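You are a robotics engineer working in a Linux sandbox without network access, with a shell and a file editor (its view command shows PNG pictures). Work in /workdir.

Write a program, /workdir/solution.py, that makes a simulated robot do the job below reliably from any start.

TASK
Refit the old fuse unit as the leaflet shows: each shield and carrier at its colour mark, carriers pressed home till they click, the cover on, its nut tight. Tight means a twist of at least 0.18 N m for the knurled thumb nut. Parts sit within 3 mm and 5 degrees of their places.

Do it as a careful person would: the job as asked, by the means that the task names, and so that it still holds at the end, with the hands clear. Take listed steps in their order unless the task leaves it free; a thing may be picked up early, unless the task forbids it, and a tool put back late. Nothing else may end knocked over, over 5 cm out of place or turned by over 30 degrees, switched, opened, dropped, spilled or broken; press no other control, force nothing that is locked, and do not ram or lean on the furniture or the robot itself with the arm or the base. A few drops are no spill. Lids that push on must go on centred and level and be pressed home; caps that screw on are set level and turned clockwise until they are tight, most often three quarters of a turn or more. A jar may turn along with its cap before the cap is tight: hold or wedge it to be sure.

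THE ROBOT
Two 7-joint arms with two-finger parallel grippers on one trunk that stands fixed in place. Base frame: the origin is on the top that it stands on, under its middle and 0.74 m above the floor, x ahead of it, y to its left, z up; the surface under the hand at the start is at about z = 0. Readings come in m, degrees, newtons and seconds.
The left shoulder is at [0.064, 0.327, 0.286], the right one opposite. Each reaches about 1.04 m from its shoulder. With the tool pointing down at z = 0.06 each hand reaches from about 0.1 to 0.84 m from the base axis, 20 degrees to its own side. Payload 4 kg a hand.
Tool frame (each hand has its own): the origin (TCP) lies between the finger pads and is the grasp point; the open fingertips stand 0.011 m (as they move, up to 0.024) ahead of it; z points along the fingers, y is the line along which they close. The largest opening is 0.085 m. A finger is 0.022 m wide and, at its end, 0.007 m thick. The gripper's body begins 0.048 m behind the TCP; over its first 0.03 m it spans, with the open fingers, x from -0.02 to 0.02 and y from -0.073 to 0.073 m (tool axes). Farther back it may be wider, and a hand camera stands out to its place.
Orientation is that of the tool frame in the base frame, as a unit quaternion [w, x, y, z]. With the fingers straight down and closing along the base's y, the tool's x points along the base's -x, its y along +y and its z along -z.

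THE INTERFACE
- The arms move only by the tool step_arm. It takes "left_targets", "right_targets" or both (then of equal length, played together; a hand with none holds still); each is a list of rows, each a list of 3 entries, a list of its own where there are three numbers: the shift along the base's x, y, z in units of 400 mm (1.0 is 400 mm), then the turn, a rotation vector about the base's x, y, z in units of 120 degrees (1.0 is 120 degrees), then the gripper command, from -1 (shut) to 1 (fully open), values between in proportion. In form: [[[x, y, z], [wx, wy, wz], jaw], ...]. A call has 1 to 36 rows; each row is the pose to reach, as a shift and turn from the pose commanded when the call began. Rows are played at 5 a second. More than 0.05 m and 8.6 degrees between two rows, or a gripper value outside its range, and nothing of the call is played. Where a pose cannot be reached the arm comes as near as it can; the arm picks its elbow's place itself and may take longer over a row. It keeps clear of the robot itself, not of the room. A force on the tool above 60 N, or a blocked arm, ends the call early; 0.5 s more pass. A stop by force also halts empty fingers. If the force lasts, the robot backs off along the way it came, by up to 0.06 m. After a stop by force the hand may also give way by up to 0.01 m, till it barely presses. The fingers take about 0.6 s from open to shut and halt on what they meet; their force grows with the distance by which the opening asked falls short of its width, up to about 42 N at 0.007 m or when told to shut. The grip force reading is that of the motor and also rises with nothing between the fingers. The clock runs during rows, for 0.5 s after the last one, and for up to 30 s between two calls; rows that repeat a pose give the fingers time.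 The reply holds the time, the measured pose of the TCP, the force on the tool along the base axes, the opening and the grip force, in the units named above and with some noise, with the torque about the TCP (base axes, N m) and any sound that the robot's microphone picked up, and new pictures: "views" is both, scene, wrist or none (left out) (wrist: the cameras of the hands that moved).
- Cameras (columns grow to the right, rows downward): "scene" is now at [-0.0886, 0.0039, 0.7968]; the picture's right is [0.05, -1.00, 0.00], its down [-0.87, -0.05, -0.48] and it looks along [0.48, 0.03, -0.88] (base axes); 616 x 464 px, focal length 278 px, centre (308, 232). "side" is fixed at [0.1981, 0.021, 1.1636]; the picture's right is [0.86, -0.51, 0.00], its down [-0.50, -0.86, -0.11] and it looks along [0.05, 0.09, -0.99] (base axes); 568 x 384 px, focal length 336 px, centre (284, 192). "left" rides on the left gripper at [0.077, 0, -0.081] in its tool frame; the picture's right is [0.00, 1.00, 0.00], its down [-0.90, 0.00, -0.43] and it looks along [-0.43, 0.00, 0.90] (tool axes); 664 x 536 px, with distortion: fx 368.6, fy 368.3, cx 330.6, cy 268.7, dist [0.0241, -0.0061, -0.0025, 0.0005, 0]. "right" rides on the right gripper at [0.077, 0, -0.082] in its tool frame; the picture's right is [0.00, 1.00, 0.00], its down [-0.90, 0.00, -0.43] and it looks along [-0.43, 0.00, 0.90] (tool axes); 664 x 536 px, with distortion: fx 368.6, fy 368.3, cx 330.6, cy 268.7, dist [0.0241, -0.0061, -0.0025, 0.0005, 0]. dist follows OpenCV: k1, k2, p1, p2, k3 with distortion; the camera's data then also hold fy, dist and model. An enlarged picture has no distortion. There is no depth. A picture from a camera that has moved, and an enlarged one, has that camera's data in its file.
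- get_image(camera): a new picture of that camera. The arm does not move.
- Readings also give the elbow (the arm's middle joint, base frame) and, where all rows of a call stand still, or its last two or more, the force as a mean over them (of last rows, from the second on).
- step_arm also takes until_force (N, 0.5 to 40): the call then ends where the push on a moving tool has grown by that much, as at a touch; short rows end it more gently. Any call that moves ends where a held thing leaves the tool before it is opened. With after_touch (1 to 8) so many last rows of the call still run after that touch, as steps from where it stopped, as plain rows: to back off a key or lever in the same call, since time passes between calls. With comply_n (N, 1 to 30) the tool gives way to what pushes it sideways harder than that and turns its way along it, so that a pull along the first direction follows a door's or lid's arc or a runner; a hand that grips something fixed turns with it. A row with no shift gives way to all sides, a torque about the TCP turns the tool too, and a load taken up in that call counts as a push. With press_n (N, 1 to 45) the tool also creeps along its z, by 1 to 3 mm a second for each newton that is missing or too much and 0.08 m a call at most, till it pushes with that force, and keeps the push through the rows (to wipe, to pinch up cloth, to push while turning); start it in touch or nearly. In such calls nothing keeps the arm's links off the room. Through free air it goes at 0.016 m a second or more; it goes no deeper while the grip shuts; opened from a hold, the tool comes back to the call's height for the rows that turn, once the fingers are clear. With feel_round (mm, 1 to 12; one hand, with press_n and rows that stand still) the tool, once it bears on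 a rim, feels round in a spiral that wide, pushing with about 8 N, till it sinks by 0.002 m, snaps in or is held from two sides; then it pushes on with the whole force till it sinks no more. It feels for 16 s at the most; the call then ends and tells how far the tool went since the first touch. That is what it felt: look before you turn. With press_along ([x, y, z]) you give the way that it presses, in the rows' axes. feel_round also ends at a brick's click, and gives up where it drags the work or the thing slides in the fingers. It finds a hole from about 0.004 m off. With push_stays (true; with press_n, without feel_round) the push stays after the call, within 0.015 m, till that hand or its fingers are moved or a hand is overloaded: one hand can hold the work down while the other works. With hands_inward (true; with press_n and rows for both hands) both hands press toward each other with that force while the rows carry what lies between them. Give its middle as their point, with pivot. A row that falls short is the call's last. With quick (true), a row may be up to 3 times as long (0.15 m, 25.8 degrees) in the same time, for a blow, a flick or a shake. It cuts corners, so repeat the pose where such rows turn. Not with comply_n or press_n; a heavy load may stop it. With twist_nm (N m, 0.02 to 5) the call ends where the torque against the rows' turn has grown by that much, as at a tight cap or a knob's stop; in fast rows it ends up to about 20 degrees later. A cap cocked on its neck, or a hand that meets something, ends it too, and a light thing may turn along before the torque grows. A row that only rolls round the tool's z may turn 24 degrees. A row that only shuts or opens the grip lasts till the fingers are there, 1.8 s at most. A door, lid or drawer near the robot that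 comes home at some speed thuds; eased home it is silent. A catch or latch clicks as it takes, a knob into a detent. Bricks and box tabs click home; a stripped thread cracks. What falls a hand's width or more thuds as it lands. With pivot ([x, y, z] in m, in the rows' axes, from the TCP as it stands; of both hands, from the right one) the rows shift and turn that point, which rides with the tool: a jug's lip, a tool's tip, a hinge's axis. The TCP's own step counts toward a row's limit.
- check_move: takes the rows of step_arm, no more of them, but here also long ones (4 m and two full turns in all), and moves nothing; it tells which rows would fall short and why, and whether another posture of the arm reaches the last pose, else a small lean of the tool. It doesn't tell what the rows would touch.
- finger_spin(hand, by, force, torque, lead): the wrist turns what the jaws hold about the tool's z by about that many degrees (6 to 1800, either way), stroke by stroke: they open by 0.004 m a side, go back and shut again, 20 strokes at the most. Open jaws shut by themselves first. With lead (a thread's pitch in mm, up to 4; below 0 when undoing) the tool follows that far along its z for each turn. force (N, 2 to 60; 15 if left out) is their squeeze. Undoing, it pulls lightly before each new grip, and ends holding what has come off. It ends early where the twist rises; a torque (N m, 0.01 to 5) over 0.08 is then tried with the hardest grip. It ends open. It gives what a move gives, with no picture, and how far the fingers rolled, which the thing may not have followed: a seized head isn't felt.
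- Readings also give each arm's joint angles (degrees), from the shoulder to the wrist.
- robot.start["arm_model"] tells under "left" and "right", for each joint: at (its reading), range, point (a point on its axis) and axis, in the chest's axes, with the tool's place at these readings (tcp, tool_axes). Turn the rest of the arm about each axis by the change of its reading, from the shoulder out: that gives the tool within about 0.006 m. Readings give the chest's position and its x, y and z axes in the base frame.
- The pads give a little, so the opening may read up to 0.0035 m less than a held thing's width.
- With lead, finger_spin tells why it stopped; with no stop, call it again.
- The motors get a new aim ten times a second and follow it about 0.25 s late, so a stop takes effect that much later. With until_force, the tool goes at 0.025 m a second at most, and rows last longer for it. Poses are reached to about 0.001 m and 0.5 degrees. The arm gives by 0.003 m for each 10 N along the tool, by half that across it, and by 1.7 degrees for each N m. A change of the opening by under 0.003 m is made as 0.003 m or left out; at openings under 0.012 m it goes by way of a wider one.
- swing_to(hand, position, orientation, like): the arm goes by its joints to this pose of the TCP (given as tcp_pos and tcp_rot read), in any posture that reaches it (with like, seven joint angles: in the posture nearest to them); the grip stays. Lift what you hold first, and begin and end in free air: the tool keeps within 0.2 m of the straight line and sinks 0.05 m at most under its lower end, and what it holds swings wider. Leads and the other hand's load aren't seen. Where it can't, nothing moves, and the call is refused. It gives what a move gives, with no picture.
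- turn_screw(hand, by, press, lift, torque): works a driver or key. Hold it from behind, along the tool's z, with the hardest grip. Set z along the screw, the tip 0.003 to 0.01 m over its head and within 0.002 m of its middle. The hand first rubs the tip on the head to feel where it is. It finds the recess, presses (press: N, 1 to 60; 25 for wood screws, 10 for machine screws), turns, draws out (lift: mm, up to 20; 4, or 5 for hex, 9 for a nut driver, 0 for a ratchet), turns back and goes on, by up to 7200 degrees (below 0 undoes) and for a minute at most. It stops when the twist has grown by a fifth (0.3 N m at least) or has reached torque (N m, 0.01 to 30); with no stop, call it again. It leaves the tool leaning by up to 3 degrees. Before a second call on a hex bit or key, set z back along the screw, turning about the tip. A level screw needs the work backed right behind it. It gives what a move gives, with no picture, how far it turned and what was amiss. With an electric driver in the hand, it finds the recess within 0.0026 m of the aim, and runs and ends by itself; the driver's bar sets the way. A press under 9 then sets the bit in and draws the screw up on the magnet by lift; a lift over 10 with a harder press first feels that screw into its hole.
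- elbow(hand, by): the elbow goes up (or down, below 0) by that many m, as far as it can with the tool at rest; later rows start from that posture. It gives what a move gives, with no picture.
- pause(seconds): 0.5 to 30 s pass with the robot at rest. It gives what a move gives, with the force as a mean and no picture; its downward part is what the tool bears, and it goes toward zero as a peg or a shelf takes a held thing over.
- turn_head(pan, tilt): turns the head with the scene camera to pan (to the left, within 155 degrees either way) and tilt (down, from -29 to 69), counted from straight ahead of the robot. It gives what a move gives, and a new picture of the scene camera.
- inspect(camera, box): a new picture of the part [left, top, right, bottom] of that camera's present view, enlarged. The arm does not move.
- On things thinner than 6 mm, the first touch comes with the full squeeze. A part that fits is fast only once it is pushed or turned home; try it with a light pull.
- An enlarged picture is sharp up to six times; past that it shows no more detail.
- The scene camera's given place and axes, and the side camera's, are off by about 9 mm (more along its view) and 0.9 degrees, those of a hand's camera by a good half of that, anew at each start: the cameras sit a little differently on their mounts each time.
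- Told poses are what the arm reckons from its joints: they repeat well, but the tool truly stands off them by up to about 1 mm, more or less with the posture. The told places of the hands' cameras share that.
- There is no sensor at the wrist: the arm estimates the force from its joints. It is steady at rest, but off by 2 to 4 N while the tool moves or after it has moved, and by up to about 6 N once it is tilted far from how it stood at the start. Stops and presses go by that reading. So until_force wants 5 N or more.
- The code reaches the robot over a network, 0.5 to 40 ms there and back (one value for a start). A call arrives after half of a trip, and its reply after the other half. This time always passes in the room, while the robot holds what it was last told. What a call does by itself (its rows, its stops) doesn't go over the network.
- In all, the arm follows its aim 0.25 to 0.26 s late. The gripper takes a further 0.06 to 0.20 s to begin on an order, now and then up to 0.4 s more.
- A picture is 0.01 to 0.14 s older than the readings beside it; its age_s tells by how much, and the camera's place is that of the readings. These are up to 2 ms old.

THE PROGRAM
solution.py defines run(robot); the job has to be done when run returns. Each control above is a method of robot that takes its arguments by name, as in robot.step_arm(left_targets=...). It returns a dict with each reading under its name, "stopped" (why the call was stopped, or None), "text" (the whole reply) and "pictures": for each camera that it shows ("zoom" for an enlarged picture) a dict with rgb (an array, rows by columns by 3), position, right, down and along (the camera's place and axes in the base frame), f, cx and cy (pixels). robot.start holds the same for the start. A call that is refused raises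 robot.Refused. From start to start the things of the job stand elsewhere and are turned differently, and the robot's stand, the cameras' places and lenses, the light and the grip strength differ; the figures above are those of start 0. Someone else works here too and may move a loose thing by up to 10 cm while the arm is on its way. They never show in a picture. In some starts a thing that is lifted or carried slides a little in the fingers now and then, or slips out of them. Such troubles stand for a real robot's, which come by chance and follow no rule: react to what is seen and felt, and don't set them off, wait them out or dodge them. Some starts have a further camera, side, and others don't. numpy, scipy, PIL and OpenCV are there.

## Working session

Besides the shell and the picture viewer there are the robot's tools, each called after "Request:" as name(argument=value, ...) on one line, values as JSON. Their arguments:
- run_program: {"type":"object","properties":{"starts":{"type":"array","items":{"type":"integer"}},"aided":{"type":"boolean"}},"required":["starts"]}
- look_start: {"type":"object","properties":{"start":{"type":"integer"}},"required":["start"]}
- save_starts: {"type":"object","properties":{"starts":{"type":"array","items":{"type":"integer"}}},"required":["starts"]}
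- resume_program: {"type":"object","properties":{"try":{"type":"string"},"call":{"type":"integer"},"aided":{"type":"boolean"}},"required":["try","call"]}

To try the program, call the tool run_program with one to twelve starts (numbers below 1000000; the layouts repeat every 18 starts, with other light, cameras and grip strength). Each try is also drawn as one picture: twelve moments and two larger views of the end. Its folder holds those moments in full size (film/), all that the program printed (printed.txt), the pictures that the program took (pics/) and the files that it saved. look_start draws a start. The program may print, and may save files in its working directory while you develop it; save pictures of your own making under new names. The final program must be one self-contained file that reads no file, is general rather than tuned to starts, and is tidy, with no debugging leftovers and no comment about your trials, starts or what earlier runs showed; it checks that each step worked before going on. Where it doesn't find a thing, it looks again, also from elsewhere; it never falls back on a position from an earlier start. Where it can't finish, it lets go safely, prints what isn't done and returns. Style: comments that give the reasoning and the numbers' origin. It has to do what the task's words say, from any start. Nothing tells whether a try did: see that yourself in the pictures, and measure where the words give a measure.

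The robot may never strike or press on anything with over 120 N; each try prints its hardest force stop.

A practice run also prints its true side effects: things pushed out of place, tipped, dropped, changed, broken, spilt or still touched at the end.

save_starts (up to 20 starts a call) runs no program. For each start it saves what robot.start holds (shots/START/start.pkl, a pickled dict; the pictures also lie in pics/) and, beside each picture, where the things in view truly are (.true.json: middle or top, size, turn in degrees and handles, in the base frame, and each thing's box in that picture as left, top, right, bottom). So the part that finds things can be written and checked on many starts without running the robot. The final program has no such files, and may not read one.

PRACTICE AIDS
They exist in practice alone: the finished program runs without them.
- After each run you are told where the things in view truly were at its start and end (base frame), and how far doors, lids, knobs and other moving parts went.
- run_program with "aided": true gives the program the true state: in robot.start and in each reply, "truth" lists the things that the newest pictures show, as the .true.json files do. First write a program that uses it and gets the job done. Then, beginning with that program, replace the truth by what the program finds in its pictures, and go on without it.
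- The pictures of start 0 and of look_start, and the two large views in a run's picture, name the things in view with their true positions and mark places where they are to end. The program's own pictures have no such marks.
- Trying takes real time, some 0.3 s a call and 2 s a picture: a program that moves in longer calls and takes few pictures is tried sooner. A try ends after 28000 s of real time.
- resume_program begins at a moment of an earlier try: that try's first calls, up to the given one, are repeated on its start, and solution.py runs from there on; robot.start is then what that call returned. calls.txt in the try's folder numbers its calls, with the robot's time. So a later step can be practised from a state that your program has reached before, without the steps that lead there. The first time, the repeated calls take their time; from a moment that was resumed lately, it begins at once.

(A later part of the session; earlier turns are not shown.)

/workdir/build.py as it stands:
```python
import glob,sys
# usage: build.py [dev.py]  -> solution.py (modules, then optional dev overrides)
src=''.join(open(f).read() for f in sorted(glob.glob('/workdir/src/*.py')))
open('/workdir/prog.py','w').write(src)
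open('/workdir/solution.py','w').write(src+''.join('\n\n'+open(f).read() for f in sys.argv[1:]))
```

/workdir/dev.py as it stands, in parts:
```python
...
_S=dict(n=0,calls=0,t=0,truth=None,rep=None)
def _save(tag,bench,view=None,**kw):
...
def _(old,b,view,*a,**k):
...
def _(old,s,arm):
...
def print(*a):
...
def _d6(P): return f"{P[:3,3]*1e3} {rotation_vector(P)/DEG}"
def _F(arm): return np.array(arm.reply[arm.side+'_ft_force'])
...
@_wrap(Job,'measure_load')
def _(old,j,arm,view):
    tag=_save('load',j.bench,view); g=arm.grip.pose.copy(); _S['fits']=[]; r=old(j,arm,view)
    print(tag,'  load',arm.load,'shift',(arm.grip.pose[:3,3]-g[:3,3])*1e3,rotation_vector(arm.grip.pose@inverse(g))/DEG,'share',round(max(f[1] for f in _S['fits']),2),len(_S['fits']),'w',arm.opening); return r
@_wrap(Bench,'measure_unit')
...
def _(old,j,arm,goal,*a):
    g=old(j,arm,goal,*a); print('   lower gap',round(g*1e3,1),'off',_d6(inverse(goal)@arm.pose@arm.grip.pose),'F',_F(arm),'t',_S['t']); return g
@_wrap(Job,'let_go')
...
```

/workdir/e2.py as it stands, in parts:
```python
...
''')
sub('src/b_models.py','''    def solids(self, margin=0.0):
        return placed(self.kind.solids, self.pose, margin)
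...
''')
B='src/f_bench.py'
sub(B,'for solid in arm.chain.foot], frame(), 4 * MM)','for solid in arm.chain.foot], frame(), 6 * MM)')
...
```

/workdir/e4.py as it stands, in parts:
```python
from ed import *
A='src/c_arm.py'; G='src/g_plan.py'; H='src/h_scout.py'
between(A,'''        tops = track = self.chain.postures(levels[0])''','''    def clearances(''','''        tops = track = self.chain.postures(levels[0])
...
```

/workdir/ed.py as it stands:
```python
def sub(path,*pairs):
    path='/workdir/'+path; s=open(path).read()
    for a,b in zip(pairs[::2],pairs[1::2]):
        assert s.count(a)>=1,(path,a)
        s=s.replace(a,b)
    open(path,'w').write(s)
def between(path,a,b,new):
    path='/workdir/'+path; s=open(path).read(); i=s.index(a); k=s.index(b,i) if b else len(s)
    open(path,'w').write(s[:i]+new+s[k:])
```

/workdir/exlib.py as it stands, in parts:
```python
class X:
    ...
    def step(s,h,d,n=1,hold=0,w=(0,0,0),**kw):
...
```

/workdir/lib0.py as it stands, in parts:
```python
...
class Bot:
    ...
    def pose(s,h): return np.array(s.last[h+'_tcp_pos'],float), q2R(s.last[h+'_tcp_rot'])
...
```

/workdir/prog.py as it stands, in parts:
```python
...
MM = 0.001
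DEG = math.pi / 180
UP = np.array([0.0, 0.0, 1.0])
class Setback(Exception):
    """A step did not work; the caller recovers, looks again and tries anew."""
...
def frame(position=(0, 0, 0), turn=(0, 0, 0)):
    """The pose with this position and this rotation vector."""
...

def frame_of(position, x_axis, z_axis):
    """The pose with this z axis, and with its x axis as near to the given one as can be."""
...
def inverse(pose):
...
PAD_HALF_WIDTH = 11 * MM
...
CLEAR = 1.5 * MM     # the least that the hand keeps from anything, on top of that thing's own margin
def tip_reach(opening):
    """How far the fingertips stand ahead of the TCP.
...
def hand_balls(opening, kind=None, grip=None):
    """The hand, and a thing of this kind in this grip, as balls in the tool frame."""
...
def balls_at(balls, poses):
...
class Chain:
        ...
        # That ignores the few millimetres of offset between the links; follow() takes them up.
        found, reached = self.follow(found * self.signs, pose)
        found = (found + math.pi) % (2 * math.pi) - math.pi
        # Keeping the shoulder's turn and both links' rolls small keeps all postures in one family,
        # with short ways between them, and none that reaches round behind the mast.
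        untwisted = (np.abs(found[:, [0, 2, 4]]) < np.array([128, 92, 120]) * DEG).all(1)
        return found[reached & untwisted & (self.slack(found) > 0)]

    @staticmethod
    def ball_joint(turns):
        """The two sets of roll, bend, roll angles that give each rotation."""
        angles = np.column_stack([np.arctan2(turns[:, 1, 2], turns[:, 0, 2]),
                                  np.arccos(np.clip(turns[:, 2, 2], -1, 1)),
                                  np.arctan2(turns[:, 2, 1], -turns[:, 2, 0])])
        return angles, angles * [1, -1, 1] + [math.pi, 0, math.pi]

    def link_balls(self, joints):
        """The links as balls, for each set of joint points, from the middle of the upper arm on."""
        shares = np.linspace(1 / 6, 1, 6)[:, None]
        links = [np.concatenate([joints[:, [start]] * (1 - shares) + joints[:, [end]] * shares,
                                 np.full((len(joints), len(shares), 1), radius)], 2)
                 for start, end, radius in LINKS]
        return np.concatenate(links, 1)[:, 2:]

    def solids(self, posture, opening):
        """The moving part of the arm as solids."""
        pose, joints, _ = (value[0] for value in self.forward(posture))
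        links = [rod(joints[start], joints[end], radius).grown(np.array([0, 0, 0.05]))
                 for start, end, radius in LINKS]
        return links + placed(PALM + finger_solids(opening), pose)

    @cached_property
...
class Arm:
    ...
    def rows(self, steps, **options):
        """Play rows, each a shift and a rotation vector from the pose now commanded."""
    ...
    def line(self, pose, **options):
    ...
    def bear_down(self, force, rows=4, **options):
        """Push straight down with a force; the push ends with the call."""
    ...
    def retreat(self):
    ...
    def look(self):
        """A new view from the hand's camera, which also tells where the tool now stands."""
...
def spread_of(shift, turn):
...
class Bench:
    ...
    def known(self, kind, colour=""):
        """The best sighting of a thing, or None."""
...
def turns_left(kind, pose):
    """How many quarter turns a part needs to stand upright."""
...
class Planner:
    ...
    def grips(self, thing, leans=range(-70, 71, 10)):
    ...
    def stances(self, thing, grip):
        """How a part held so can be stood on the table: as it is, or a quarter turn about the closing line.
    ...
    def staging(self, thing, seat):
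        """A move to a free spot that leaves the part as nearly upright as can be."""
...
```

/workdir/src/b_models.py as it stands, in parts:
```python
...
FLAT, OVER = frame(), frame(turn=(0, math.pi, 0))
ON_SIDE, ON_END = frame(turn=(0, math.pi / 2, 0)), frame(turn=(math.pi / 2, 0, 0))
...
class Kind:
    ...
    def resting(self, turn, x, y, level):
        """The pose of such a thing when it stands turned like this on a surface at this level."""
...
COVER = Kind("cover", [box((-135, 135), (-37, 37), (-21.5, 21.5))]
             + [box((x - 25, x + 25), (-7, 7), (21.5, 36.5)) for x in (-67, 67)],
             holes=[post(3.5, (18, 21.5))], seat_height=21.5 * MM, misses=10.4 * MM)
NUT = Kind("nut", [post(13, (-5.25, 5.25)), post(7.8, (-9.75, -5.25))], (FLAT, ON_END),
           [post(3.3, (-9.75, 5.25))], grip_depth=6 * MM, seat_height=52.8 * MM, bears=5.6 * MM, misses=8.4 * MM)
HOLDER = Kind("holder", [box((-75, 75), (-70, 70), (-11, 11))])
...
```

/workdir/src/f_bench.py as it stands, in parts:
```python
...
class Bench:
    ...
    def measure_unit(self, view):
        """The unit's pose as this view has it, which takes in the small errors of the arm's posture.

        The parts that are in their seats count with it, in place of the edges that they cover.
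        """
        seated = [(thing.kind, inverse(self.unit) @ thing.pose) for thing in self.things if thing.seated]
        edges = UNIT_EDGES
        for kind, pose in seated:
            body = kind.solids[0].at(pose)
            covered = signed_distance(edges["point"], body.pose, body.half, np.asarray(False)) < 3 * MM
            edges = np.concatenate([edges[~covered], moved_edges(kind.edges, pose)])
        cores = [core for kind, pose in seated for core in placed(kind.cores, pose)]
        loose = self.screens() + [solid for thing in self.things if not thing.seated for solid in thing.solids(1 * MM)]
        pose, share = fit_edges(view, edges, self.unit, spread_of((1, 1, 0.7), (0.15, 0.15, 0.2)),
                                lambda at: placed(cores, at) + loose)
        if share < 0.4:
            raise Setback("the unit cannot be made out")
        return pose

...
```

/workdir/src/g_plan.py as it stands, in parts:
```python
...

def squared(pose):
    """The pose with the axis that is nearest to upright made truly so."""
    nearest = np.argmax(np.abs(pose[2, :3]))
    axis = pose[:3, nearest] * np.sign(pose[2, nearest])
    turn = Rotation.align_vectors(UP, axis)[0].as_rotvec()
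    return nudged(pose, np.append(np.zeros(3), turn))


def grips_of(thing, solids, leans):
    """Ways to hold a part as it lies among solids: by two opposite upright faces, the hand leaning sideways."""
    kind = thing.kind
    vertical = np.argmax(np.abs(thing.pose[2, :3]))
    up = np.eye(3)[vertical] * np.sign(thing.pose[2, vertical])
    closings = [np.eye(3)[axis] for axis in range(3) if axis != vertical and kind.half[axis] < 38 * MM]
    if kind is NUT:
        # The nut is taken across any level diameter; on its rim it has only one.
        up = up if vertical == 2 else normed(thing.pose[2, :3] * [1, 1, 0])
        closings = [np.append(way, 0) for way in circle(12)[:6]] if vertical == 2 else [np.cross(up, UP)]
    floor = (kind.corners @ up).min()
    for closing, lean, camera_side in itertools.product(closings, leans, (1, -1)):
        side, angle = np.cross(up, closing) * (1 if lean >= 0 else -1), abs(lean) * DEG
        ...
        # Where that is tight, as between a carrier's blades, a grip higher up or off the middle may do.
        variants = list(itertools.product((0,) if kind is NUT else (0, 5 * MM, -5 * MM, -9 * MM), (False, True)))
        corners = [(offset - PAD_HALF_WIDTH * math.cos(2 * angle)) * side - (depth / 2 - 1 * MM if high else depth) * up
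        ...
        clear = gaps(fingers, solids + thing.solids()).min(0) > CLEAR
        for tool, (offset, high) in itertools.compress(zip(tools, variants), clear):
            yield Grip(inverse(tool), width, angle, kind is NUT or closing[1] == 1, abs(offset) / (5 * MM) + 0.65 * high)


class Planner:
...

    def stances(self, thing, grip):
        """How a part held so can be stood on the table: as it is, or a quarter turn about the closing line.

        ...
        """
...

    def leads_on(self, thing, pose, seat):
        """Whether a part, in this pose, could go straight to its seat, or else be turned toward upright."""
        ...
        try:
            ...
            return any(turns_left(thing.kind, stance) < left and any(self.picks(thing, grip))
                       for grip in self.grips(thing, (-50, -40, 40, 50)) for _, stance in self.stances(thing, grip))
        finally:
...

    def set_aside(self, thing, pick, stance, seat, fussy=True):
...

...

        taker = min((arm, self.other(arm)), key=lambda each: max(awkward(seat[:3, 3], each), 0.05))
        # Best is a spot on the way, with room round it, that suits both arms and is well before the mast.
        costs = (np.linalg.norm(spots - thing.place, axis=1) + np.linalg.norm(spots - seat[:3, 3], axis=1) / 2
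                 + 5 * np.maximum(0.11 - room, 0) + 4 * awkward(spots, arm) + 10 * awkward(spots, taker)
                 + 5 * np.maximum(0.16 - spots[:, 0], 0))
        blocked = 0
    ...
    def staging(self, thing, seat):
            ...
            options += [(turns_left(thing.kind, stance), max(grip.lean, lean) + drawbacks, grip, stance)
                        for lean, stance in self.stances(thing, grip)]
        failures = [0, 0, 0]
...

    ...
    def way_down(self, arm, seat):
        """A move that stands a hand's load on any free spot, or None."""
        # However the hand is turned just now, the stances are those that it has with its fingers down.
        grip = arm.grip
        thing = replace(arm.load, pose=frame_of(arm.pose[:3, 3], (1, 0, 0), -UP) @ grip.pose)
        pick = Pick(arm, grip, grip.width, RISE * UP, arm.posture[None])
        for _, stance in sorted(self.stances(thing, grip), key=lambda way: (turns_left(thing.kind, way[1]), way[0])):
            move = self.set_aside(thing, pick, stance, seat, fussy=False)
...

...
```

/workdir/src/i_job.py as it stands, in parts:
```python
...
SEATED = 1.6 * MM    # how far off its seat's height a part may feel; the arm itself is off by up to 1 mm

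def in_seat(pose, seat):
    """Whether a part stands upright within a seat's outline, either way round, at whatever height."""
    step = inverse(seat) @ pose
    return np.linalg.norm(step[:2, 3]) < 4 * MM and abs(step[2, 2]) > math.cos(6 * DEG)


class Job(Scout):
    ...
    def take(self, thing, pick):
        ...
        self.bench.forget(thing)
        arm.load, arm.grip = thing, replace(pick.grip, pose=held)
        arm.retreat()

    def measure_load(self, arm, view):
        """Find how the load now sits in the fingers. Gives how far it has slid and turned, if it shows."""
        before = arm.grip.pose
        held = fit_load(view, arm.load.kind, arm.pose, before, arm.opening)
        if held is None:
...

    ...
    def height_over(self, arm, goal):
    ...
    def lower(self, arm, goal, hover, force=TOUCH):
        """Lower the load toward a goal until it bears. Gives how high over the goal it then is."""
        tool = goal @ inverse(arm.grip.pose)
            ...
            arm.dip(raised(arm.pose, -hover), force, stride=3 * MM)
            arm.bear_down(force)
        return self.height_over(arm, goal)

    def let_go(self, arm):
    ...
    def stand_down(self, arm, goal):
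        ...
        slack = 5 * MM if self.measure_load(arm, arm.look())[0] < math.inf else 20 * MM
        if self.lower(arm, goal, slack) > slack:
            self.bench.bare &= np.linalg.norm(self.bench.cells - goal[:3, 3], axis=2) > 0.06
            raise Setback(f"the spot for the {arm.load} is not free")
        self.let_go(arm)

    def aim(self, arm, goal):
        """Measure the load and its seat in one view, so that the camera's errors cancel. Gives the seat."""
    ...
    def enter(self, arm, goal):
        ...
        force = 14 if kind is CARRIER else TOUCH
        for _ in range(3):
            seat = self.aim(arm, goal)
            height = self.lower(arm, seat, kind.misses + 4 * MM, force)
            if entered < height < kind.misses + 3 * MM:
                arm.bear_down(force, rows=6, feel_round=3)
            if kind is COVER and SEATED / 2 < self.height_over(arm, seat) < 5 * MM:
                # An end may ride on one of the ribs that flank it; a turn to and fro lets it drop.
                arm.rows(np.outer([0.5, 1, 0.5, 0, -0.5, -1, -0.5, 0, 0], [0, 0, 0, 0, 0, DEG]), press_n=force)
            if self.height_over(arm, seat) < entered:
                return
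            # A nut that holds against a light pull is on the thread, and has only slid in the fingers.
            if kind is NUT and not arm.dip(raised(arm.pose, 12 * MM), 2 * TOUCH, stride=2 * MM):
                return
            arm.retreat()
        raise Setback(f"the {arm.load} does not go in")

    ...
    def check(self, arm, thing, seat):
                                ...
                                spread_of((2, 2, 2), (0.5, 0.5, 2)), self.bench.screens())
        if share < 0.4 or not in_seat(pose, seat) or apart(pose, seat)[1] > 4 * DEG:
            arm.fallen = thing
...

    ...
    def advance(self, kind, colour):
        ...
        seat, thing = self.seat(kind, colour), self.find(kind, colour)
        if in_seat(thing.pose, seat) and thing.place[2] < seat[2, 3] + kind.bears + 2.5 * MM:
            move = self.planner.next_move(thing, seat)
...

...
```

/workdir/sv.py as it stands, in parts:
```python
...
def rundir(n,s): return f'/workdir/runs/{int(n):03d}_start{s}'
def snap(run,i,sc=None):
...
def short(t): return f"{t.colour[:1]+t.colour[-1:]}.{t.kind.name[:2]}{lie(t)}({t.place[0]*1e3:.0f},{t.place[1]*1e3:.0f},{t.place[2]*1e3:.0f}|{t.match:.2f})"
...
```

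```bash
cd /workdir && python3 - <<'E'
from ed import *
sub('src/b_models.py','bears=5.6 * MM, misses=8.4 * MM','bears=6 * MM, misses=8.9 * MM')
sub('src/f_bench.py','spread_of((1, 1, 0.7), (0.15, 0.15, 0.2))','spread_of((1, 1, 0.4), (0.15, 0.15, 0.2))')
sub('src/i_job.py','''        arm.load, arm.grip = thing, replace(pick.grip, pose=held)
        arm.retreat()

    def measure_load(self, arm, view):''','''        arm.load, arm.grip = thing, replace(pick.grip, pose=held)
        self.measure_load(arm, arm.look(), lifted=False)
        arm.retreat()

    def measure_load(self, arm, view, lifted=True):''',
'before, arm.opening)','before, arm.opening, lifted)',
'''    return np.linalg.norm(step[:2, 3]) < 4 * MM and abs(step[2, 2]) > math.cos(6 * DEG)''',
'''    return np.linalg.norm(step[:2, 3]) < 4 * MM and (abs(step[2, 2]) if kind.reversible else step[2, 2]) > math.cos(6 * DEG)''',
'def in_seat(pose, seat):','def in_seat(kind, pose, seat):',
'not in_seat(pose, seat)','not in_seat(thing.kind, pose, seat)',
'if in_seat(thing.pose, seat)','if in_seat(kind, thing.pose, seat)',
'''"""Lower the load toward a goal until it bears. Gives how high over the goal it then is."""''','''"""Lower the load toward a goal until it bears."""''',
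'''            arm.bear_down(force)
        return self.height_over(arm, goal)
''','''            arm.bear_down(force)
''',
'''        if self.lower(arm, goal, slack) > slack:
''','''        self.lower(arm, goal, slack)
        if self.height_over(arm, goal) > slack:
''')
between('src/i_job.py','''        for _ in range(3):
            seat = self.aim(arm, goal)''','''        raise Setback(f"the {arm.load} does not go in")''','''        for _ in range(3):
            self.lower(arm, self.aim(arm, goal), kind.misses + 4 * MM, force)
            if entered < self.height_over(arm, goal) < kind.misses + 3 * MM:
                arm.bear_down(force, rows=6, feel_round=3)
            if kind is COVER and SEATED / 2 < self.height_over(arm, goal) < 5 * MM:
                # An end may ride on one of the ribs that flank it; a turn to and fro lets it drop.
                arm.rows(np.outer([0.5, 1, 0.5, 0, -0.5, -1, -0.5, 0, 0], [0, 0, 0, 0, 0, DEG]), press_n=force)
            if self.height_over(arm, goal) > entered:
                # It may be in all the same, and have slid down in the fingers on the way.
                self.measure_load(arm, arm.look())
            if self.height_over(arm, goal) < entered:
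                return
            arm.retreat()
''')
sub('dev.py','''def _(old,j,arm,view):
    tag=_save('load',j.bench,view); g=arm.grip.pose.copy(); _S['fits']=[]; r=old(j,arm,view)
    print(tag,'  load',''','''def _(old,j,arm,view,lifted=True):
    tag=_save('load',j.bench,view); g=arm.grip.pose.copy(); _S['fits']=[]; r=old(j,arm,view,lifted)
    print(tag,'  load' if lifted else '  taken',''',
'''    g=old(j,arm,goal,*a); print('   lower gap',round(g*1e3,1),'off',_d6(inverse(goal)@arm.pose@arm.grip.pose),'F',_F(arm),'t',_S['t']); return g''',
'''    old(j,arm,goal,*a); g=j.height_over(arm,goal); print('   lower gap',round(g*1e3,1),'off',_d6(inverse(goal)@arm.pose@arm.grip.pose),'F',_F(arm),'t',_S['t'])''')
E
grep -n "def in_seat" -A5 src/i_job.py; python3 mkres.py 22 17 22; python3 build.py snap.py dev.py res.py; cat mkres.py | head -3; sed -n 1,3p runs/022_start17/calls.txt; wc -l runs/022_start17/calls.txt
```

```text
10:def in_seat(kind, pose, seat):
11-    """Whether a part stands upright within a seat's outline, either way round, at whatever height."""
12-    step = inverse(seat) @ pose
13-    return np.linalg.norm(step[:2, 3]) < 4 * MM and (abs(step[2, 2]) if kind.reversible else step[2, 2]) > math.cos(6 * DEG)
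14-
15-
resume at call 85 t 1013.8
# mkres.py run start snap  -> res.py : restores the Job from a snapshot when resuming (dev only)
import sys,glob,pickle,base64,zlib
run=f'/workdir/runs/{int(sys.argv[1]):03d}_start{sys.argv[2]}'; i=int(sys.argv[3])
1 5.5 s swing_to
2 7.9 s swing_to
3 12.2 s swing_to
877 runs/022_start17/calls.txt
```

```bash
cd /workdir && sed -n 622,629p runs/022_start17/calls.txt; ls runs/022_start17/*advance.pkl
```

```text
622 1014.2 s inspect
623 1014.5 s inspect
624 1014.8 s inspect
625 1015.1 s inspect
626 1015.2 s inspect
627 1015.3 s get_image
628 1016.9 s step_arm
629 1020.4 s swing_to
runs/022_start17/s001_advance.pkl
runs/022_start17/s010_advance.pkl
runs/022_start17/s022_advance.pkl
runs/022_start17/s036_advance.pkl
runs/022_start17/s050_advance.pkl
runs/022_start17/s063_advance.pkl
```

Request:
resume_program(try="runs/022_start17", call=626, aided=true)

```text
start 17: the program ran to its end; ended at 1047 s after 43 calls; force stops 0; side effects: none; picture: runs/023_start17/film.png
truly, at the start (base frame, m): fuse shield middle [0.124, 0.194, 0.006], turned 118.0 degrees; fuse shield middle [0.23, 0.509, 0.006], turned -156.0 degrees; fuse shield middle [0.157, 0.261, 0.006], turned -68.0 degrees; fuse shield middle [0.306, 0.302, 0.006], turned 97.0 degrees; fuse shield middle [0.305, 0.437, 0.006], turned -173.0 degrees; fuse shield middle [0.379, 0.398, 0.006], turned -119.0 degrees; fuse cover middle [0.545, 0.284, 0.029], turned -60.0 degrees; fuse carrier middle [0.417, -0.239, 0.011], turned 110.0 degrees; fuse carrier middle [0.207, -0.186, 0.026], turned -104.0 degrees; fuse carrier middle [0.439, -0.366, 0.011], turned 139.0 degrees; fuse carrier middle [0.194, -0.238, 0.026], turned -104.0 degrees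; fuse carrier middle [0.285, -0.4, 0.011], turned -99.0 degrees; fuse carrier middle [0.364, -0.158, 0.022], turned -14.0 degrees; knurled thumb nut middle [0.335, -0.473, 0.008], turned -126.0 degrees; fuse unit leaflet middle [0.575, -0.078, 0.133], turned -90.0 degrees; carrier holder middle [0.234, -0.248, 0.011], turned -104.0 degrees
truly, at the end (base frame, m): 
t1027 c7 Trying again: no way to take the nut
t1027 c8 Trying again: no way to take the nut
t1038 c19 Trying again: no way to take the nut
t1038 c27 Trying again: no way to take the nut
t1038 c35 Trying again: no way to take the nut
t1038 c43 Trying again: no way to take the nut
t1038 c43 The end
```

```bash
cd /workdir; grep -v "study [0-9.]*s *$" runs/023_start17/log.txt | grep -v "glance lf" | cut -c1-200 | head -24; ls runs/023_start17/*noplan*
```

```text
[s1 c1 t1016] === advance  nut
   plan .nuF(205,188,10|0.87) right FINAL lean 0 w26 o48 flaw0.0 0.2s
[s3 c7 t1027] study 0.3s .nuO(206,189,5|0.78)
[s4 c7 t1027] NO PLAN .nuO(206,189,5|0.78) 1s
Trying again: no way to take the nut
[s5 c7 t1027] === advance  nut
[s7 c8 t1027] NO PLAN .nuO(206,189,5|0.78) 1s
Trying again: no way to take the nut
[s9 c13 t1038] study 0.2s .nuO(206,189,5|0.77)
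[s10 c14 t1038] study 0.2s .nuO(206,189,5|0.78)
[s11 c15 t1038] study 0.3s .hoF(233,-251,8|0.71) .nuO(206,189,5|0.79)
[s12 c16 t1038] study 0.3s .hoF(233,-251,8|0.71) .nuO(206,189,5|0.78)
[s13 c17 t1038] study 0.1s .hoF(234,-249,8|0.89)
[s14 c18 t1038] study 0.1s .hoF(234,-249,8|0.90)
[s15 c18 t1038] === advance  nut
[s17 c19 t1038] NO PLAN .nuO(206,189,5|0.78) 1s
Trying again: no way to take the nut
[s19 c21 t1038] study 0.2s .nuO(206,189,5|0.78)
[s20 c22 t1038] study 0.2s .nuO(206,189,5|0.79)
[s21 c23 t1038] study 0.3s .hoF(234,-251,8|0.71) .nuO(206,189,5|0.78)
[s22 c24 t1038] study 0.3s .hoF(234,-251,8|0.70) .nuO(206,189,5|0.78)
[s23 c25 t1038] study 0.1s .hoF(234,-249,7|0.90)
[s24 c26 t1038] study 0.1s .hoF(234,-249,7|0.87)
[s25 c26 t1038] === advance  nut
runs/023_start17/s004_noplan.pkl
runs/023_start17/s007_noplan.pkl
runs/023_start17/s017_noplan.pkl
runs/023_start17/s027_noplan.pkl
runs/023_start17/s037_noplan.pkl
runs/023_start17/s047_noplan.pkl
```

```bash
cd /workdir && export OMP_NUM_THREADS=1 OPENBLAS_NUM_THREADS=1; python3 build.py; cat > t19.py <<'E'
from sv import *
import time
sc,v,d=snap(rundir(23,17),4); p=sc.planner; b=sc.bench
t=b.known(NUT); seat=d['seat']
print(short(t), inverse(b.unit)@t.pose[:,3])
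def rep(t):
    G=list(p.grips(t)); print(' grips',len(G),sorted({round(g.lean/DEG) for g in G}))
    import collections
    C=collections.Counter()
    for g in G:
        for lean,st in p.stances(t,g): C[(turns_left(NUT,st),round(g.lean/DEG),round(lean/DEG))]+=1
    print(' stances',sorted(C.items()))
    t0=time.time()
    m=p.staging(t,seat); print(' staging',m and (m.pick.arm.side,round(m.pick.grip.lean/DEG),turns_left(NUT,m.goal),(m.goal[:3,3]*1e3).round()),round(time.time()-t0))
    return m
m=rep(t)
t.pose=NUT.resting(OVER,0.33,-0.47,0); m=rep(t)
t.pose=NUT.resting(ON_END,0.33,-0.47,0); m=rep(t)
E
python3 t19.py
```

```text
.nuO(206,189,5|0.78) [-0.11 -0.09 -0.04  1.  ]
 grips 12 [30, 40, 50, 60]
 stances [((2, 30, 30), 4), ((2, 40, 40), 4), ((2, 50, 50), 2), ((2, 60, 60), 2)]
 staging None 1
 grips 275 [0, 10, 20, 30, 40, 50, 60, 70]
 stances [((2, 0, 0), 24), ((2, 10, 10), 48), ((2, 20, 20), 48), ((2, 30, 30), 48), ((2, 40, 40), 48), ((2, 50, 50), 24), ((2, 60, 60), 24), ((2, 70, 70), 11)]
 staging None 12
 grips 48 [0, 10, 20, 30, 40, 50, 60, 70]
 stances [((1, 0, 0), 4), ((1, 10, 10), 8), ((1, 20, 20), 8), ((1, 30, 30), 8), ((1, 40, 40), 8), ((1, 50, 50), 6), ((1, 60, 60), 4), ((1, 70, 70), 2)]
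 staging None 7
```

```bash
cd /workdir && export OMP_NUM_THREADS=1 OPENBLAS_NUM_THREADS=1; python3 - <<'E'
from ed import *
between('src/g_plan.py','def squared(pose):','def grips_of(','')
between('src/g_plan.py','    def stances(self, thing, grip):','    def leads_on(','''    @staticmethod
    def stances(kind, grip):
        """The ways in which a part held so can be stood on the table, by a turn about the closing line.

        Gives the hand's lean for each, and the part's rotation.
        """
        # One of the part's axes that is square to the closing line must then be level or upright.
        across, _, along = grip.pose[:3, 2 if abs(grip.pose[1, 2]) < 0.7 else 0]
        least = math.atan2(across, along) % (math.pi / 2)
        for lean in (least, least - math.pi / 2):
            stance = kind.resting(frame(turn=(0, math.pi - lean, 0)) @ grip.pose, 0, 0, 0)
            lowest = (balls_at(hand_balls(grip.width), (stance @ inverse(grip.pose))[None])[0] @ [0, 0, 1, -1]).min()
            if abs(lean) < 71 * DEG and lowest > CLEAR:
                yield abs(lean), stance

''')
sub('src/g_plan.py','''for grip in self.grips(thing, (-50, -40, 40, 50)) for _, stance in self.stances(thing, grip))''',
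'''for grip in self.grips(thing, (-60, -50, -40, 40, 50, 60))
                       for _, stance in self.stances(thing.kind, grip))''',
'for lean, stance in self.stances(thing, grip)]','for lean, stance in self.stances(thing.kind, grip)]',
'''        # However the hand is turned just now, the stances are those that it has with its fingers down.
        grip = arm.grip
        thing = replace(arm.load, pose=frame_of(arm.pose[:3, 3], (1, 0, 0), -UP) @ grip.pose)
''','''        grip = arm.grip
        thing = replace(arm.load, pose=arm.pose @ grip.pose)
''',
'sorted(self.stances(thing, grip), key','sorted(self.stances(thing.kind, grip), key',
'''itertools.product((0,) if kind is NUT else (0, 5 * MM, -5 * MM, -9 * MM), (False, True)))''',
'''itertools.product(np.array([0, 5, -5, -6, -9]) * MM, (False, True)))''',
'''        for tool, (offset, high) in itertools.compress(zip(tools, variants), clear):
''','''        if kind is NUT:
            # Being round, it touches the pads along a line only; they must reach to that line's middle.
            middles = inverse(tools)[:, :3, 3]
            clear &= (np.abs(middles[:, 0]) < PAD_HALF_WIDTH + 0.5 * MM) & (middles[:, 2] < tip_reach(width))
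        for tool, (offset, high) in itertools.compress(zip(tools, variants), clear):
''')
E
python3 build.py; sed -i 's/p.stances(t,g)/p.stances(t.kind,g)/; s/round(lean\/DEG))\]/round(lean\/DEG),round(g.flaw,1))]/; s/sorted(C.items()))/sorted(k for k in C if k[0]<turns_left(NUT,t.pose) or k[1]==0))/' t19.py; python3 t19.py
```

```text
.nuO(206,189,5|0.78) [-0.11 -0.09 -0.04  1.  ]
 grips 11 [0, 10, 20, 40, 50, 60]
 stances [(1, 60, 30, np.float64(1.0)), (1, 60, 30, np.float64(1.2)), (1, 60, 30, np.float64(1.6)), (2, 0, 0, np.float64(1.0))]
 staging ('right', 0, 2, array([140., 100.,   5.])) 2
 grips 204 [0, 10, 20, 30, 40, 50, 60]
 stances [(1, 60, 30, np.float64(1.0)), (1, 60, 30, np.float64(1.2)), (1, 60, 30, np.float64(1.6)), (2, 0, 0, np.float64(0.0)), (2, 0, 0, np.float64(1.0)), (2, 0, 0, np.float64(1.2)), (2, 0, 0, np.float64(1.8))]
 staging ('right', 60, 1, array([ 460., -420.,   13.])) 1
 grips 182 [0, 10, 20, 30, 40, 50, 60, 70]
 stances [(0, 20, 70, np.float64(1.8)), (0, 30, 60, np.float64(1.2)), (0, 30, 60, np.float64(1.8)), (0, 40, 50, np.float64(1.8)), (0, 50, 40, np.float64(1.8)), (0, 60, 30, np.float64(1.8)), (0, 70, 20, np.float64(2.4)), (1, 0, 0, np.float64(0.0)), (1, 0, 0, np.float64(0.6)), (1, 0, 0, np.float64(1.0)), (1, 0, 0, np.float64(1.2)), (1, 0, 0, np.float64(1.6)), (1, 0, 0, np.float64(1.8)), (1, 0, 0, np.float64(2.4))]
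 staging ('right', 30, 0, array([ 460., -420.,   10.])) 1
```

```bash
cd /workdir && export OMP_NUM_THREADS=1 OPENBLAS_NUM_THREADS=1; python3 - <<'E'
from ed import *
sub('src/g_plan.py','np.array([0, 5, -5, -6, -9]) * MM','np.array([0, 5.5, -5.5, -9]) * MM','abs(offset) / (5 * MM)','abs(offset) / (5.5 * MM)')
E
python3 build.py; python3 t19.py | cut -c1-300; cat plan_all.sh; head -40 $(grep -o '[a-z0-9]*\.py' plan_all.sh | head -1)
```

```text
.nuO(206,189,5|0.78) [-0.11 -0.09 -0.04  1.  ]
 grips 9 [0, 10, 20, 40, 50, 60]
 stances [(1, 60, 30, np.float64(1.0)), (2, 0, 0, np.float64(1.0))]
 staging ('right', 0, 2, array([140., 100.,   5.])) 1
 grips 168 [0, 10, 20, 30, 40, 50, 60]
 stances [(1, 60, 30, np.float64(1.0)), (2, 0, 0, np.float64(0.0)), (2, 0, 0, np.float64(1.0)), (2, 0, 0, np.float64(1.6))]
 staging ('right', 60, 1, array([ 460., -420.,   13.])) 0
 grips 146 [0, 10, 20, 30, 40, 50, 60, 70]
 stances [(0, 20, 70, np.float64(1.6)), (0, 30, 60, np.float64(1.0)), (0, 30, 60, np.float64(1.6)), (0, 40, 50, np.float64(1.6)), (0, 50, 40, np.float64(1.6)), (0, 60, 30, np.float64(1.6)), (0, 70, 20, np.float64(2.3)), (1, 0, 0, np.float64(0.0)), (1, 0, 0, np.float64(0.6)), (1, 0, 0, np.float64(1.0
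 staging ('right', 30, 0, array([ 460., -420.,   10.])) 1
a=${1:-0}; (timeout 560 python3 t3.py $(seq $a $((a+8))) > v/p1.txt 2>&1 & sleep 1; timeout 560 python3 t3.py $(seq $((a+9)) $((a+17))) > v/p2.txt 2>&1; wait); cat v/p1.txt v/p2.txt | cut -c1-330
from dv import *
class R:
    Refused=KeyError
UY={0:.0755,1:.1755,2:-.1245,3:.0755,4:.1755,5:-.2245,6:-.0245,7:-.1245,8:.1755,9:.2755,10:-.1245,11:-.2245,12:-.1245,13:-.1245,14:.1755,15:-.2245,16:-.0245,17:.0755}
def setup(s):
    r=R(); r.start=shot(s%18); arms=[Arm(r,h) for h in ('left','right')]; b=Bench(arms)
    b.unit=yawed(-90*DEG,(.2955,UY[s%18],.042)); T=truth(s%18 if s%18!=7 else 25)
    b.table=(b.cells[...,0]>-.08)&(b.cells[...,0]<.72)&(np.abs(b.cells[...,1]-UY[s%18])<.75); b.bare=b.table.copy()
    for t in T:
        n=t['name']; y=t['yaw']*DEG
        if 'leaf' in n: b.leaflet=yawed(y+90*DEG,(*t['centre'][:2],0))@frame((-.0965,0,0)); continue
        k={'fuse shield':SHIELD,'fuse carrier':CARRIER,'fuse cover':COVER,'carrier holder':HOLDER}.get(n,NUT)
        P=yawed(y,t['centre'])
        if k is CARRIER: P=(P@ON_SIDE if t['tilt']>45 else P)@frame((0,0,.009))
        if k is COVER: P[2,3]=.0215
        b.things.append(Thing(k,'',P,1))
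    if s>=18:  # fuzz: shove every loose thing by up to 10 cm, turn it
        g=np.random.default_rng(s)
        for t in b.things:
            if t.kind is HOLDER or (t.kind is CARRIER and t.place[2]>.033): continue
            for _ in range(50):
                d=g.uniform(-.07,.07,2); P=frame(t.place+[*d,0])@yawed(g.uniform(-1,1)*(.4 if t.kind is COVER else 3.2))@frame(-t.place)@t.pose
                if t.kind is CARRIER and g.random()<.15: P=CARRIER.resting(yawed(g.uniform(0,6))@CARRIER.rests[g.integers(2,4)],*P[:2,3],0)
                c=np.vstack([x.balls() for x in placed(t.kind.solids,P)])
                if c[:,0].min()>0 and gaps(c[None],b.surroundings(t)[1:]).min()>.012: t.pose=P; break
    return b,Planner(b)
if __name__=='__main__':
  for s in map(int,sys.argv[1:]):
    b,p=setup(s); out=[]; TT=0; T0=time.time()
    for a in b.arms: a.posture=p.parked[a]; a.pose=a.chain.forward(a.posture)[0][0]
    for k in (SHIELD,CARRIER,COVER,NUT):
      todo=[(i,t,0) for i,t in enumerate([t for t in b.things if t.kind is k])]
      while todo:
            i,t,again=todo.pop(0)
            seat=b.unit@frame((WAYS[i]*MM if k in (SHIELD,CARRIER) else 0,0,k.seat_height)); o=k.name[:2]+':'
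            for n in range(5):
                t0=time.time()
                try: m=p.next_move(t,seat)
                except Setback as e:
                    o+=(' FAIL%s'%t.place[:2]) if again else 'wait'
```

```bash
cd /workdir && export OMP_NUM_THREADS=1 OPENBLAS_NUM_THREADS=1; python3 build.py; bash plan_all.sh 0 | cut -c1-260; python3 build.py snap.py dev.py res.py
```

```text
0 208 11s R(l40/)<8R L<8 L(l10)L | L(l20)L(l50)L R(l50)R | | nu:L(l10/)L |
1 237 12s R(l30w/)R L(l20)L L<8 | R(l30)R L(l0)L(l50)L R(l60/)R R(l0w)R(l40)R | | nu:L(l20/)L |
2 181 7s | R(l40)R R(l0w)R(l50)R R(l50)R R(l0w)R | | |
3 176 6s R(l30w/)R L(l30/)L | L(l50)L R(l50)R | | |
4 183 11s R(l10)R L(l30/)L | L(l40)L L(l20)L | | nu:R(l20)R |
5 181 6s R(l10w)R | R(l20)R R(l50/)R R(l30)R | | |
6 175 7s L(l20/)L R(l10)R L(l20)L | R(l50)R R(l50)R | | |
7 194 11s R(l10)R | R(l20w)R(l50)R R(l40)R R(l50)R R(l50)R | | |
8 190 10s R(l10/)R L(l10/)L L<14 | L(l50)L R(l20)R R(l50)R | | nu:L(l10/)L |
9 200 8s R(l20/)L L(l20)L L(l10)L | L(l30/)L(l40)L L(l50)L | | |
10 185 10s R(l50/)<14R | L(l10)L L(l50)L R(l30)R R(l30)R | | |
11 177 8s | R(l50)R R(l0w)R(l40)R | | |
12 182 7s | R(l20)R R(l20)R R(l0)R(l50)R | | |
13 221 16s | R(l0w)R R(l30w/)R(l50)R R(l40)R(l40)R R(l50)R R<8 | | |
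14 208 12s L(l30/)L L(l10)L L<8 | L(l10)L(l50)L L(l0)R(l50/)R R(l50)R | | |
15 184 10s | R(l0)R(l40)R R(l50)R R(l50)R | | |
16 246 14s L(l10)L L(l40/)L L(l40)L | L(l30)L L(l40)L R(l50)<14R L(l10)L R(l10)R R(l20)R | | |
17 177 9s R(l10/)R | L(l40)L L(l50)L R(l50)R | | |
```

Request:
resume_program(try="runs/022_start17", call=626, aided=true)

```text
start 17: the program ran to its end; ended at 1667 s after 288 calls; force stops 0; side effects: none; picture: runs/024_start17/film.png
truly, at the start (base frame, m): fuse shield middle [0.124, 0.194, 0.006], turned 118.0 degrees; fuse shield middle [0.23, 0.509, 0.006], turned -156.0 degrees; fuse shield middle [0.157, 0.261, 0.006], turned -68.0 degrees; fuse shield middle [0.306, 0.302, 0.006], turned 97.0 degrees; fuse shield middle [0.305, 0.437, 0.006], turned -173.0 degrees; fuse shield middle [0.379, 0.398, 0.006], turned -119.0 degrees; fuse cover middle [0.545, 0.284, 0.029], turned -60.0 degrees; fuse carrier middle [0.417, -0.239, 0.011], turned 110.0 degrees; fuse carrier middle [0.207, -0.186, 0.026], turned -104.0 degrees; fuse carrier middle [0.439, -0.366, 0.011], turned 139.0 degrees; fuse carrier middle [0.194, -0.238, 0.026], turned -104.0 degrees; fuse carrier middle [0.285, -0.4, 0.011], turned -99.0 degrees; fuse carrier middle [0.364, -0.158, 0.022], turned -14.0 degrees; knurled thumb nut middle [0.335, -0.473, 0.008], turned -126.0 degrees; fuse unit leaflet middle [0.575, -0.078, 0.133], turned -90.0 degrees; carrier holder middle [0.234, -0.248, 0.011], turned -104.0 degrees
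truly, at the end (base frame, m): fuse cover middle [0.295, 0.074, 0.071], turned -90.0 degrees; knurled thumb nut middle [0.295, 0.075, 0.093], turned 133.0 degrees
t1156 c73 Trying again: the nut left the fingers
t1206 c103 Trying again: no clear way for the right arm
t1667 c288 The end
```

```bash
cd /workdir; grep -v "study [0-9.]*s *$" runs/024_start17/log.txt | grep -v "glance lf" | grep -v "call {'by': 120" | grep -v "study.*hoF[^n]*$" | grep -v "stopped: in row" | cut -c1-170
```

```text
[s1 c1 t1016] === advance  nut
   plan .nuF(205,188,10|0.87) right FINAL lean 0 w26 o48 flaw0.0 0.2s
[s3 c7 t1027] study 0.3s .nuO(206,189,5|0.76)
   plan .nuO(206,189,5|0.76) right stage [140.  100.    5.3] lean 0 w26 o48 flaw1.0 1.2s
[s4 c14 t1039]   taken nut shift [-0.3 -0.4  0.1] [-0.  -1.2 -0. ] share 0.73 3 w 0.0248
[s6 c18 t1042]   load nut shift [-0.3 -0.   0.4] [-0.  -0.4 -0. ] share 0.71 3 w 0.0248
   lower gap -0.8 off [ 0.5 -0.3  0.8] [-0.  -0.5  0.3] F [-0.6 -2.   8.1] t 1051.9
   let go right [ -24.7 -155.   -37.6]
[s7 c27 t1055] === advance  nut
   plan .nuO(140,100,4|0.76) right stage [140.  180.    5.3] lean 0 w26 o48 flaw0.0 7.1s
[s9 c31 t1068] study 0.2s .nuO(139,99,5|0.79)
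   plan .nuO(139,99,5|0.79) right stage [140.  180.    5.3] lean 0 w26 o48 flaw0.0 7.4s
[s10 c38 t1085]   taken nut shift [-1.1 -0.3  0.2] [-0.  -1.1 -0. ] share 0.73 3 w 0.024
[s12 c42 t1088]   load nut shift [-0.2 -0.   0.3] [-0.  -0.4 -0. ] share 0.69 3 w 0.024
   lower gap -0.7 off [-0.2  0.3  0.7] [-0.3 -0.1 -0.2] F [ 0.9 -2.8  7.7] t 1098.1
   let go right [-105.3 -154.6  -37.5]
[s13 c51 t1101] === advance  nut
   plan .nuO(140,180,5|0.79) left stage [340. 380.  13.] lean 60 w26 o48 flaw1.0 1.0s
[s15 c59 t1123] study 0.3s .nuO(140,180,5|0.76)
   plan .nuO(140,180,5|0.76) right stage [ 60.  140.    5.3] lean 0 w26 o48 flaw0.0 2.7s
[s16 c72 t1155]   taken nut shift [-0.1 -0.3  0.2] [ 0.  -1.6 -0. ] share 0.74 3 w 0.024
Trying again: the nut left the fingers
peek [141.2 180.2   0. ]
[s17 c75 t1158] study 0.3s .nuO(185,186,5|0.90)
[s18 c75 t1158] === advance  nut
   plan .nuO(185,186,5|0.90) right stage [140.  100.    5.3] lean 0 w26 o48 flaw0.0 1.2s
[s20 c80 t1165] study 0.2s .nuO(185,187,5|0.83)
   plan .nuO(185,187,5|0.83) right stage [140.  100.    5.3] lean 0 w26 o48 flaw0.0 1.2s
[s21 c86 t1175]   taken nut shift [-0.6 -0.3  0.2] [ 0.  -1.8  0. ] share 0.72 3 w 0.0248
[s23 c90 t1179]   load nut shift [-0.1  0.   0.2] [0.  0.1 0. ] share 0.72 3 w 0.0248
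   lower gap -0.5 off [0.5 0.7 0.5] [-0.2 -0.2  0.3] F [ 0.  -0.7  7.9] t 1188.6
   let go right [ -25.9 -154.6  -37.3]
[s24 c99 t1192] === advance  nut
   plan .nuO(140,101,5|0.83) right stage [140.  180.    5.3] lean 0 w26 o48 flaw0.0 6.0s
[s26 c103 t1206] study 0.1s .nuO(139,100,5|0.76)
   plan .nuO(139,100,5|0.76) right stage [ 60.  180.   12.9] lean 60 w26 o48 flaw1.0 1.3s
Trying again: no clear way for the right arm
[s30 c109 t1218] study 0.3s .hoF(233,-251,8|0.71) .nuO(139,101,5|0.92)
[s31 c110 t1218] study 0.3s .hoF(233,-251,8|0.71) .nuO(139,101,5|0.90)
[s34 c112 t1218] === advance  nut
   plan .nuO(139,101,5|0.90) left stage [340.  380.    5.3] lean 0 w26 o48 flaw0.0 6.1s
[s36 c117 t1232] study 0.1s .nuO(139,101,5|0.88)
   plan .nuO(139,101,5|0.88) left stage [340.  380.    5.3] lean 0 w26 o48 flaw0.0 1.2s
[s37 c124 t1243]   taken nut shift [-0.3  0.2 -0.1] [ 0.  -0.4  0. ] share 0.75 3 w 0.024
[s39 c129 t1249]   load nut shift [ 0.3 -0.1 -0.6] [-0.   1.1  0. ] share 0.75 3 w 0.024
   lower gap 0.3 off [ 0.2 -0.7 -0.3] [-0.   0.1 -0. ] F [-0.9 -1.3  9.4] t 1255.8
   let go left [-305.9   45.1  -36.4]
[s41 c138 t1263] study 0.2s .nuO(341,380,5|0.86)
[s42 c139 t1263] study 0.2s .nuO(341,380,5|0.86)
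[s43 c140 t1263] study 0.3s .hoF(234,-251,8|0.71) .nuO(341,380,5|0.81)
[s44 c141 t1263] study 0.3s .hoF(234,-251,8|0.71) .nuO(341,380,5|0.88)
[s47 c143 t1263] === advance  nut
   plan .nuO(341,380,6|0.88) left stage [460. 340.  13.] lean 60 w26 o48 flaw1.0 0.6s
[s49 c147 t1274] study 0.3s .nuO(340,380,5|0.63)
   plan .nuO(340,380,5|0.63) left stage [460. 340.  13.] lean 60 w26 o48 flaw1.0 0.6s
[s50 c155 t1286]   taken nut shift [2.8 0.2 0.2] [-0.   2.5 -0. ] share 0.83 3 w 0.024
[s52 c160 t1294]   load nut shift [-0.1  0.2  0.5] [ 0.  -3.5  0. ] share 0.64 3 w 0.024
   lower gap -0.2 off [ 0.  -0.2 -0.2] [ 0.1 -0.3 -0.2] F [-3.4 -0.3  8. ] t 1304.2
   let go left [-265.9  164.6  -29.1]
[s54 c172 t1313] study 0.1s .nuE(459,341,13|0.41)
[s56 c174 t1313] study 0.1s .hoF(234,-251,7|0.71) .nuE(459,340,13|0.74)
[s60 c177 t1313] === advance  nut
   plan .nuE(459,340,13|0.74) left stage [340.  380.    9.8] lean 30 w26 o48 flaw1.0 0.7s
[s62 c181 t1319] study 0.3s .nuE(460,342,13|0.79)
   plan .nuE(460,342,13|0.79) left stage [340.  380.    9.8] lean 30 w26 o48 flaw1.0 0.8s
[s63 c188 t1329]   taken nut shift [0. 0. 0.] [-0. -0.  0.] share 0.54 3 w 0.024
[s65 c193 t1339]   load nut shift [-0.2  0.2  0.9] [-0.  -0.8 -0. ] share 1.0 3 w 0.024
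   lower gap 0.3 off [ 0.2 -0.3  0.3] [-0.1  0.   0.3] F [ 0.6 -2.5  8.3] t 1348.8
   let go left [-305.6   44.1  -31.9]
[s67 c205 t1361] study 0.2s .nuF(340,379,10|0.99)
[s68 c206 t1361] study 0.2s .nuF(340,379,10|0.98)
[s69 c207 t1361] study 0.3s .hoF(234,-251,7|0.72) .nuF(340,379,10|0.98)
[s70 c208 t1361] study 0.3s .hoF(234,-251,7|0.71) .nuF(340,379,10|0.98)
[s73 c210 t1361] === advance  nut
   plan .nuF(340,379,10|0.98) left FINAL lean 0 w26 o48 flaw0.0 0.5s
[s75 c214 t1368] study 0.1s .nuF(339,380,10|0.97)
   plan .nuF(339,380,10|0.97) left FINAL lean 0 w26 o48 flaw0.0 0.5s
[s76 c221 t1378]   taken nut shift [ 0.1  0.1 -0.1] [0. 0. 0.] share 0.98 3 w 0.0257
[s78 c225 t1383]   load nut shift [ 0.   0.  -0.2] [0. 1. 0.] share 0.97 3 w 0.0257
   unit [ 0.1  0.4 -0.7] [ 0.   0.2 -0.1]
   lower gap 6.7 off [-0.4  0.2  6.7] [-0.1 -0.  -0. ] F [1.1 2.4 8. ] t 1393.2
   let go left [-0.2  0.3 58.7]
[s79 c236 t1399]   check [-0.5  0.5  5.6] [-0.1 -0.1  0.1] 0.96
   stopped: t at the wrist rose to the torque asked for finger_spin c 274
   stopped: t at the wrist rose to the torque asked for finger_spin c 276
   PRESS nut -0.7
The end []
```

```bash
cd /workdir && python3 - <<'E'
from ed import *
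sub('src/g_plan.py','''        # Best is a spot on the way, with room round it, that suits both arms and is well before the mast.
''','''        # Best is a spot on the way, with room round it, that suits both arms and is well before the mast.
        # A part that has still to be turned needs more room, for a hand that leans.
        wanted = 0.11 + 0.04 * turns_left(thing.kind, stance)
''','np.maximum(0.11 - room, 0)','np.maximum(wanted - room, 0)')
E
grep -n "advance  nut" runs/021_start17/log.txt | head -3; N=$(grep "advance  nut" runs/021_start17/log.txt | sed -n 2p | sed 's/\[s\([0-9]*\).*/\1/'); python3 mkres.py 21 17 $N; python3 build.py snap.py dev.py res.py
```

```text
241:[s118 c541 t881] === advance  nut
259:[s125 c571 t942] === advance  nut
293:[s149 c613 t1004] === advance  nut
resume at call 571 t 941.6
```

Request:
resume_program(try="runs/021_start17", call=571, aided=true)

```text
start 17: the program ran to its end; ended at 1257 s after 93 calls; force stops 0; side effects: none; picture: runs/025_start17/film.png
truly, at the start (base frame, m): fuse shield middle [0.124, 0.194, 0.006], turned 118.0 degrees; fuse shield middle [0.23, 0.509, 0.006], turned -156.0 degrees; fuse shield middle [0.157, 0.261, 0.006], turned -68.0 degrees; fuse shield middle [0.306, 0.302, 0.006], turned 97.0 degrees; fuse shield middle [0.305, 0.437, 0.006], turned -173.0 degrees; fuse shield middle [0.379, 0.398, 0.006], turned -119.0 degrees; fuse cover middle [0.545, 0.284, 0.029], turned -60.0 degrees; fuse carrier middle [0.417, -0.239, 0.011], turned 110.0 degrees; fuse carrier middle [0.207, -0.186, 0.026], turned -104.0 degrees; fuse carrier middle [0.439, -0.366, 0.011], turned 139.0 degrees; fuse carrier middle [0.194, -0.238, 0.026], turned -104.0 degrees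; fuse carrier middle [0.285, -0.4, 0.011], turned -99.0 degrees; fuse carrier middle [0.364, -0.158, 0.022], turned -14.0 degrees; knurled thumb nut middle [0.335, -0.473, 0.008], turned -126.0 degrees; fuse unit leaflet middle [0.575, -0.078, 0.133], turned -90.0 degrees; carrier holder middle [0.234, -0.248, 0.011], turned -104.0 degrees
truly, at the end (base frame, m): fuse shield middle [0.295, 0.183, 0.044], turned 90.0 degrees; fuse shield middle [0.295, 0.141, 0.044], turned 90.0 degrees; fuse shield middle [0.295, 0.099, 0.044], turned -90.0 degrees; fuse shield middle [0.295, 0.05, 0.044], turned 90.0 degrees; fuse shield middle [0.295, 0.009, 0.044], turned 90.0 degrees; fuse shield middle [0.295, -0.033, 0.044], turned 90.0 degrees; fuse cover middle [0.295, 0.074, 0.071], turned -90.0 degrees; fuse carrier middle [0.295, 0.184, 0.054], turned -90.0 degrees; fuse carrier middle [0.295, 0.14, 0.054], turned -90.0 degrees; fuse carrier middle [0.295, 0.1, 0.054], turned -90.0 degrees; fuse carrier middle [0.295, 0.05, 0.054], turned -90.0 degrees; fuse carrier middle [0.295, 0.01, 0.054], turned -90.0 degrees; fuse carrier middle [0.295, -0.034, 0.054], turned -90.0 degrees; knurled thumb nut middle [0.295, 0.075, 0.093], turned -73.0 degrees
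t941 c4 Trying again: the right arm stopped short
t1257 c93 The end
```

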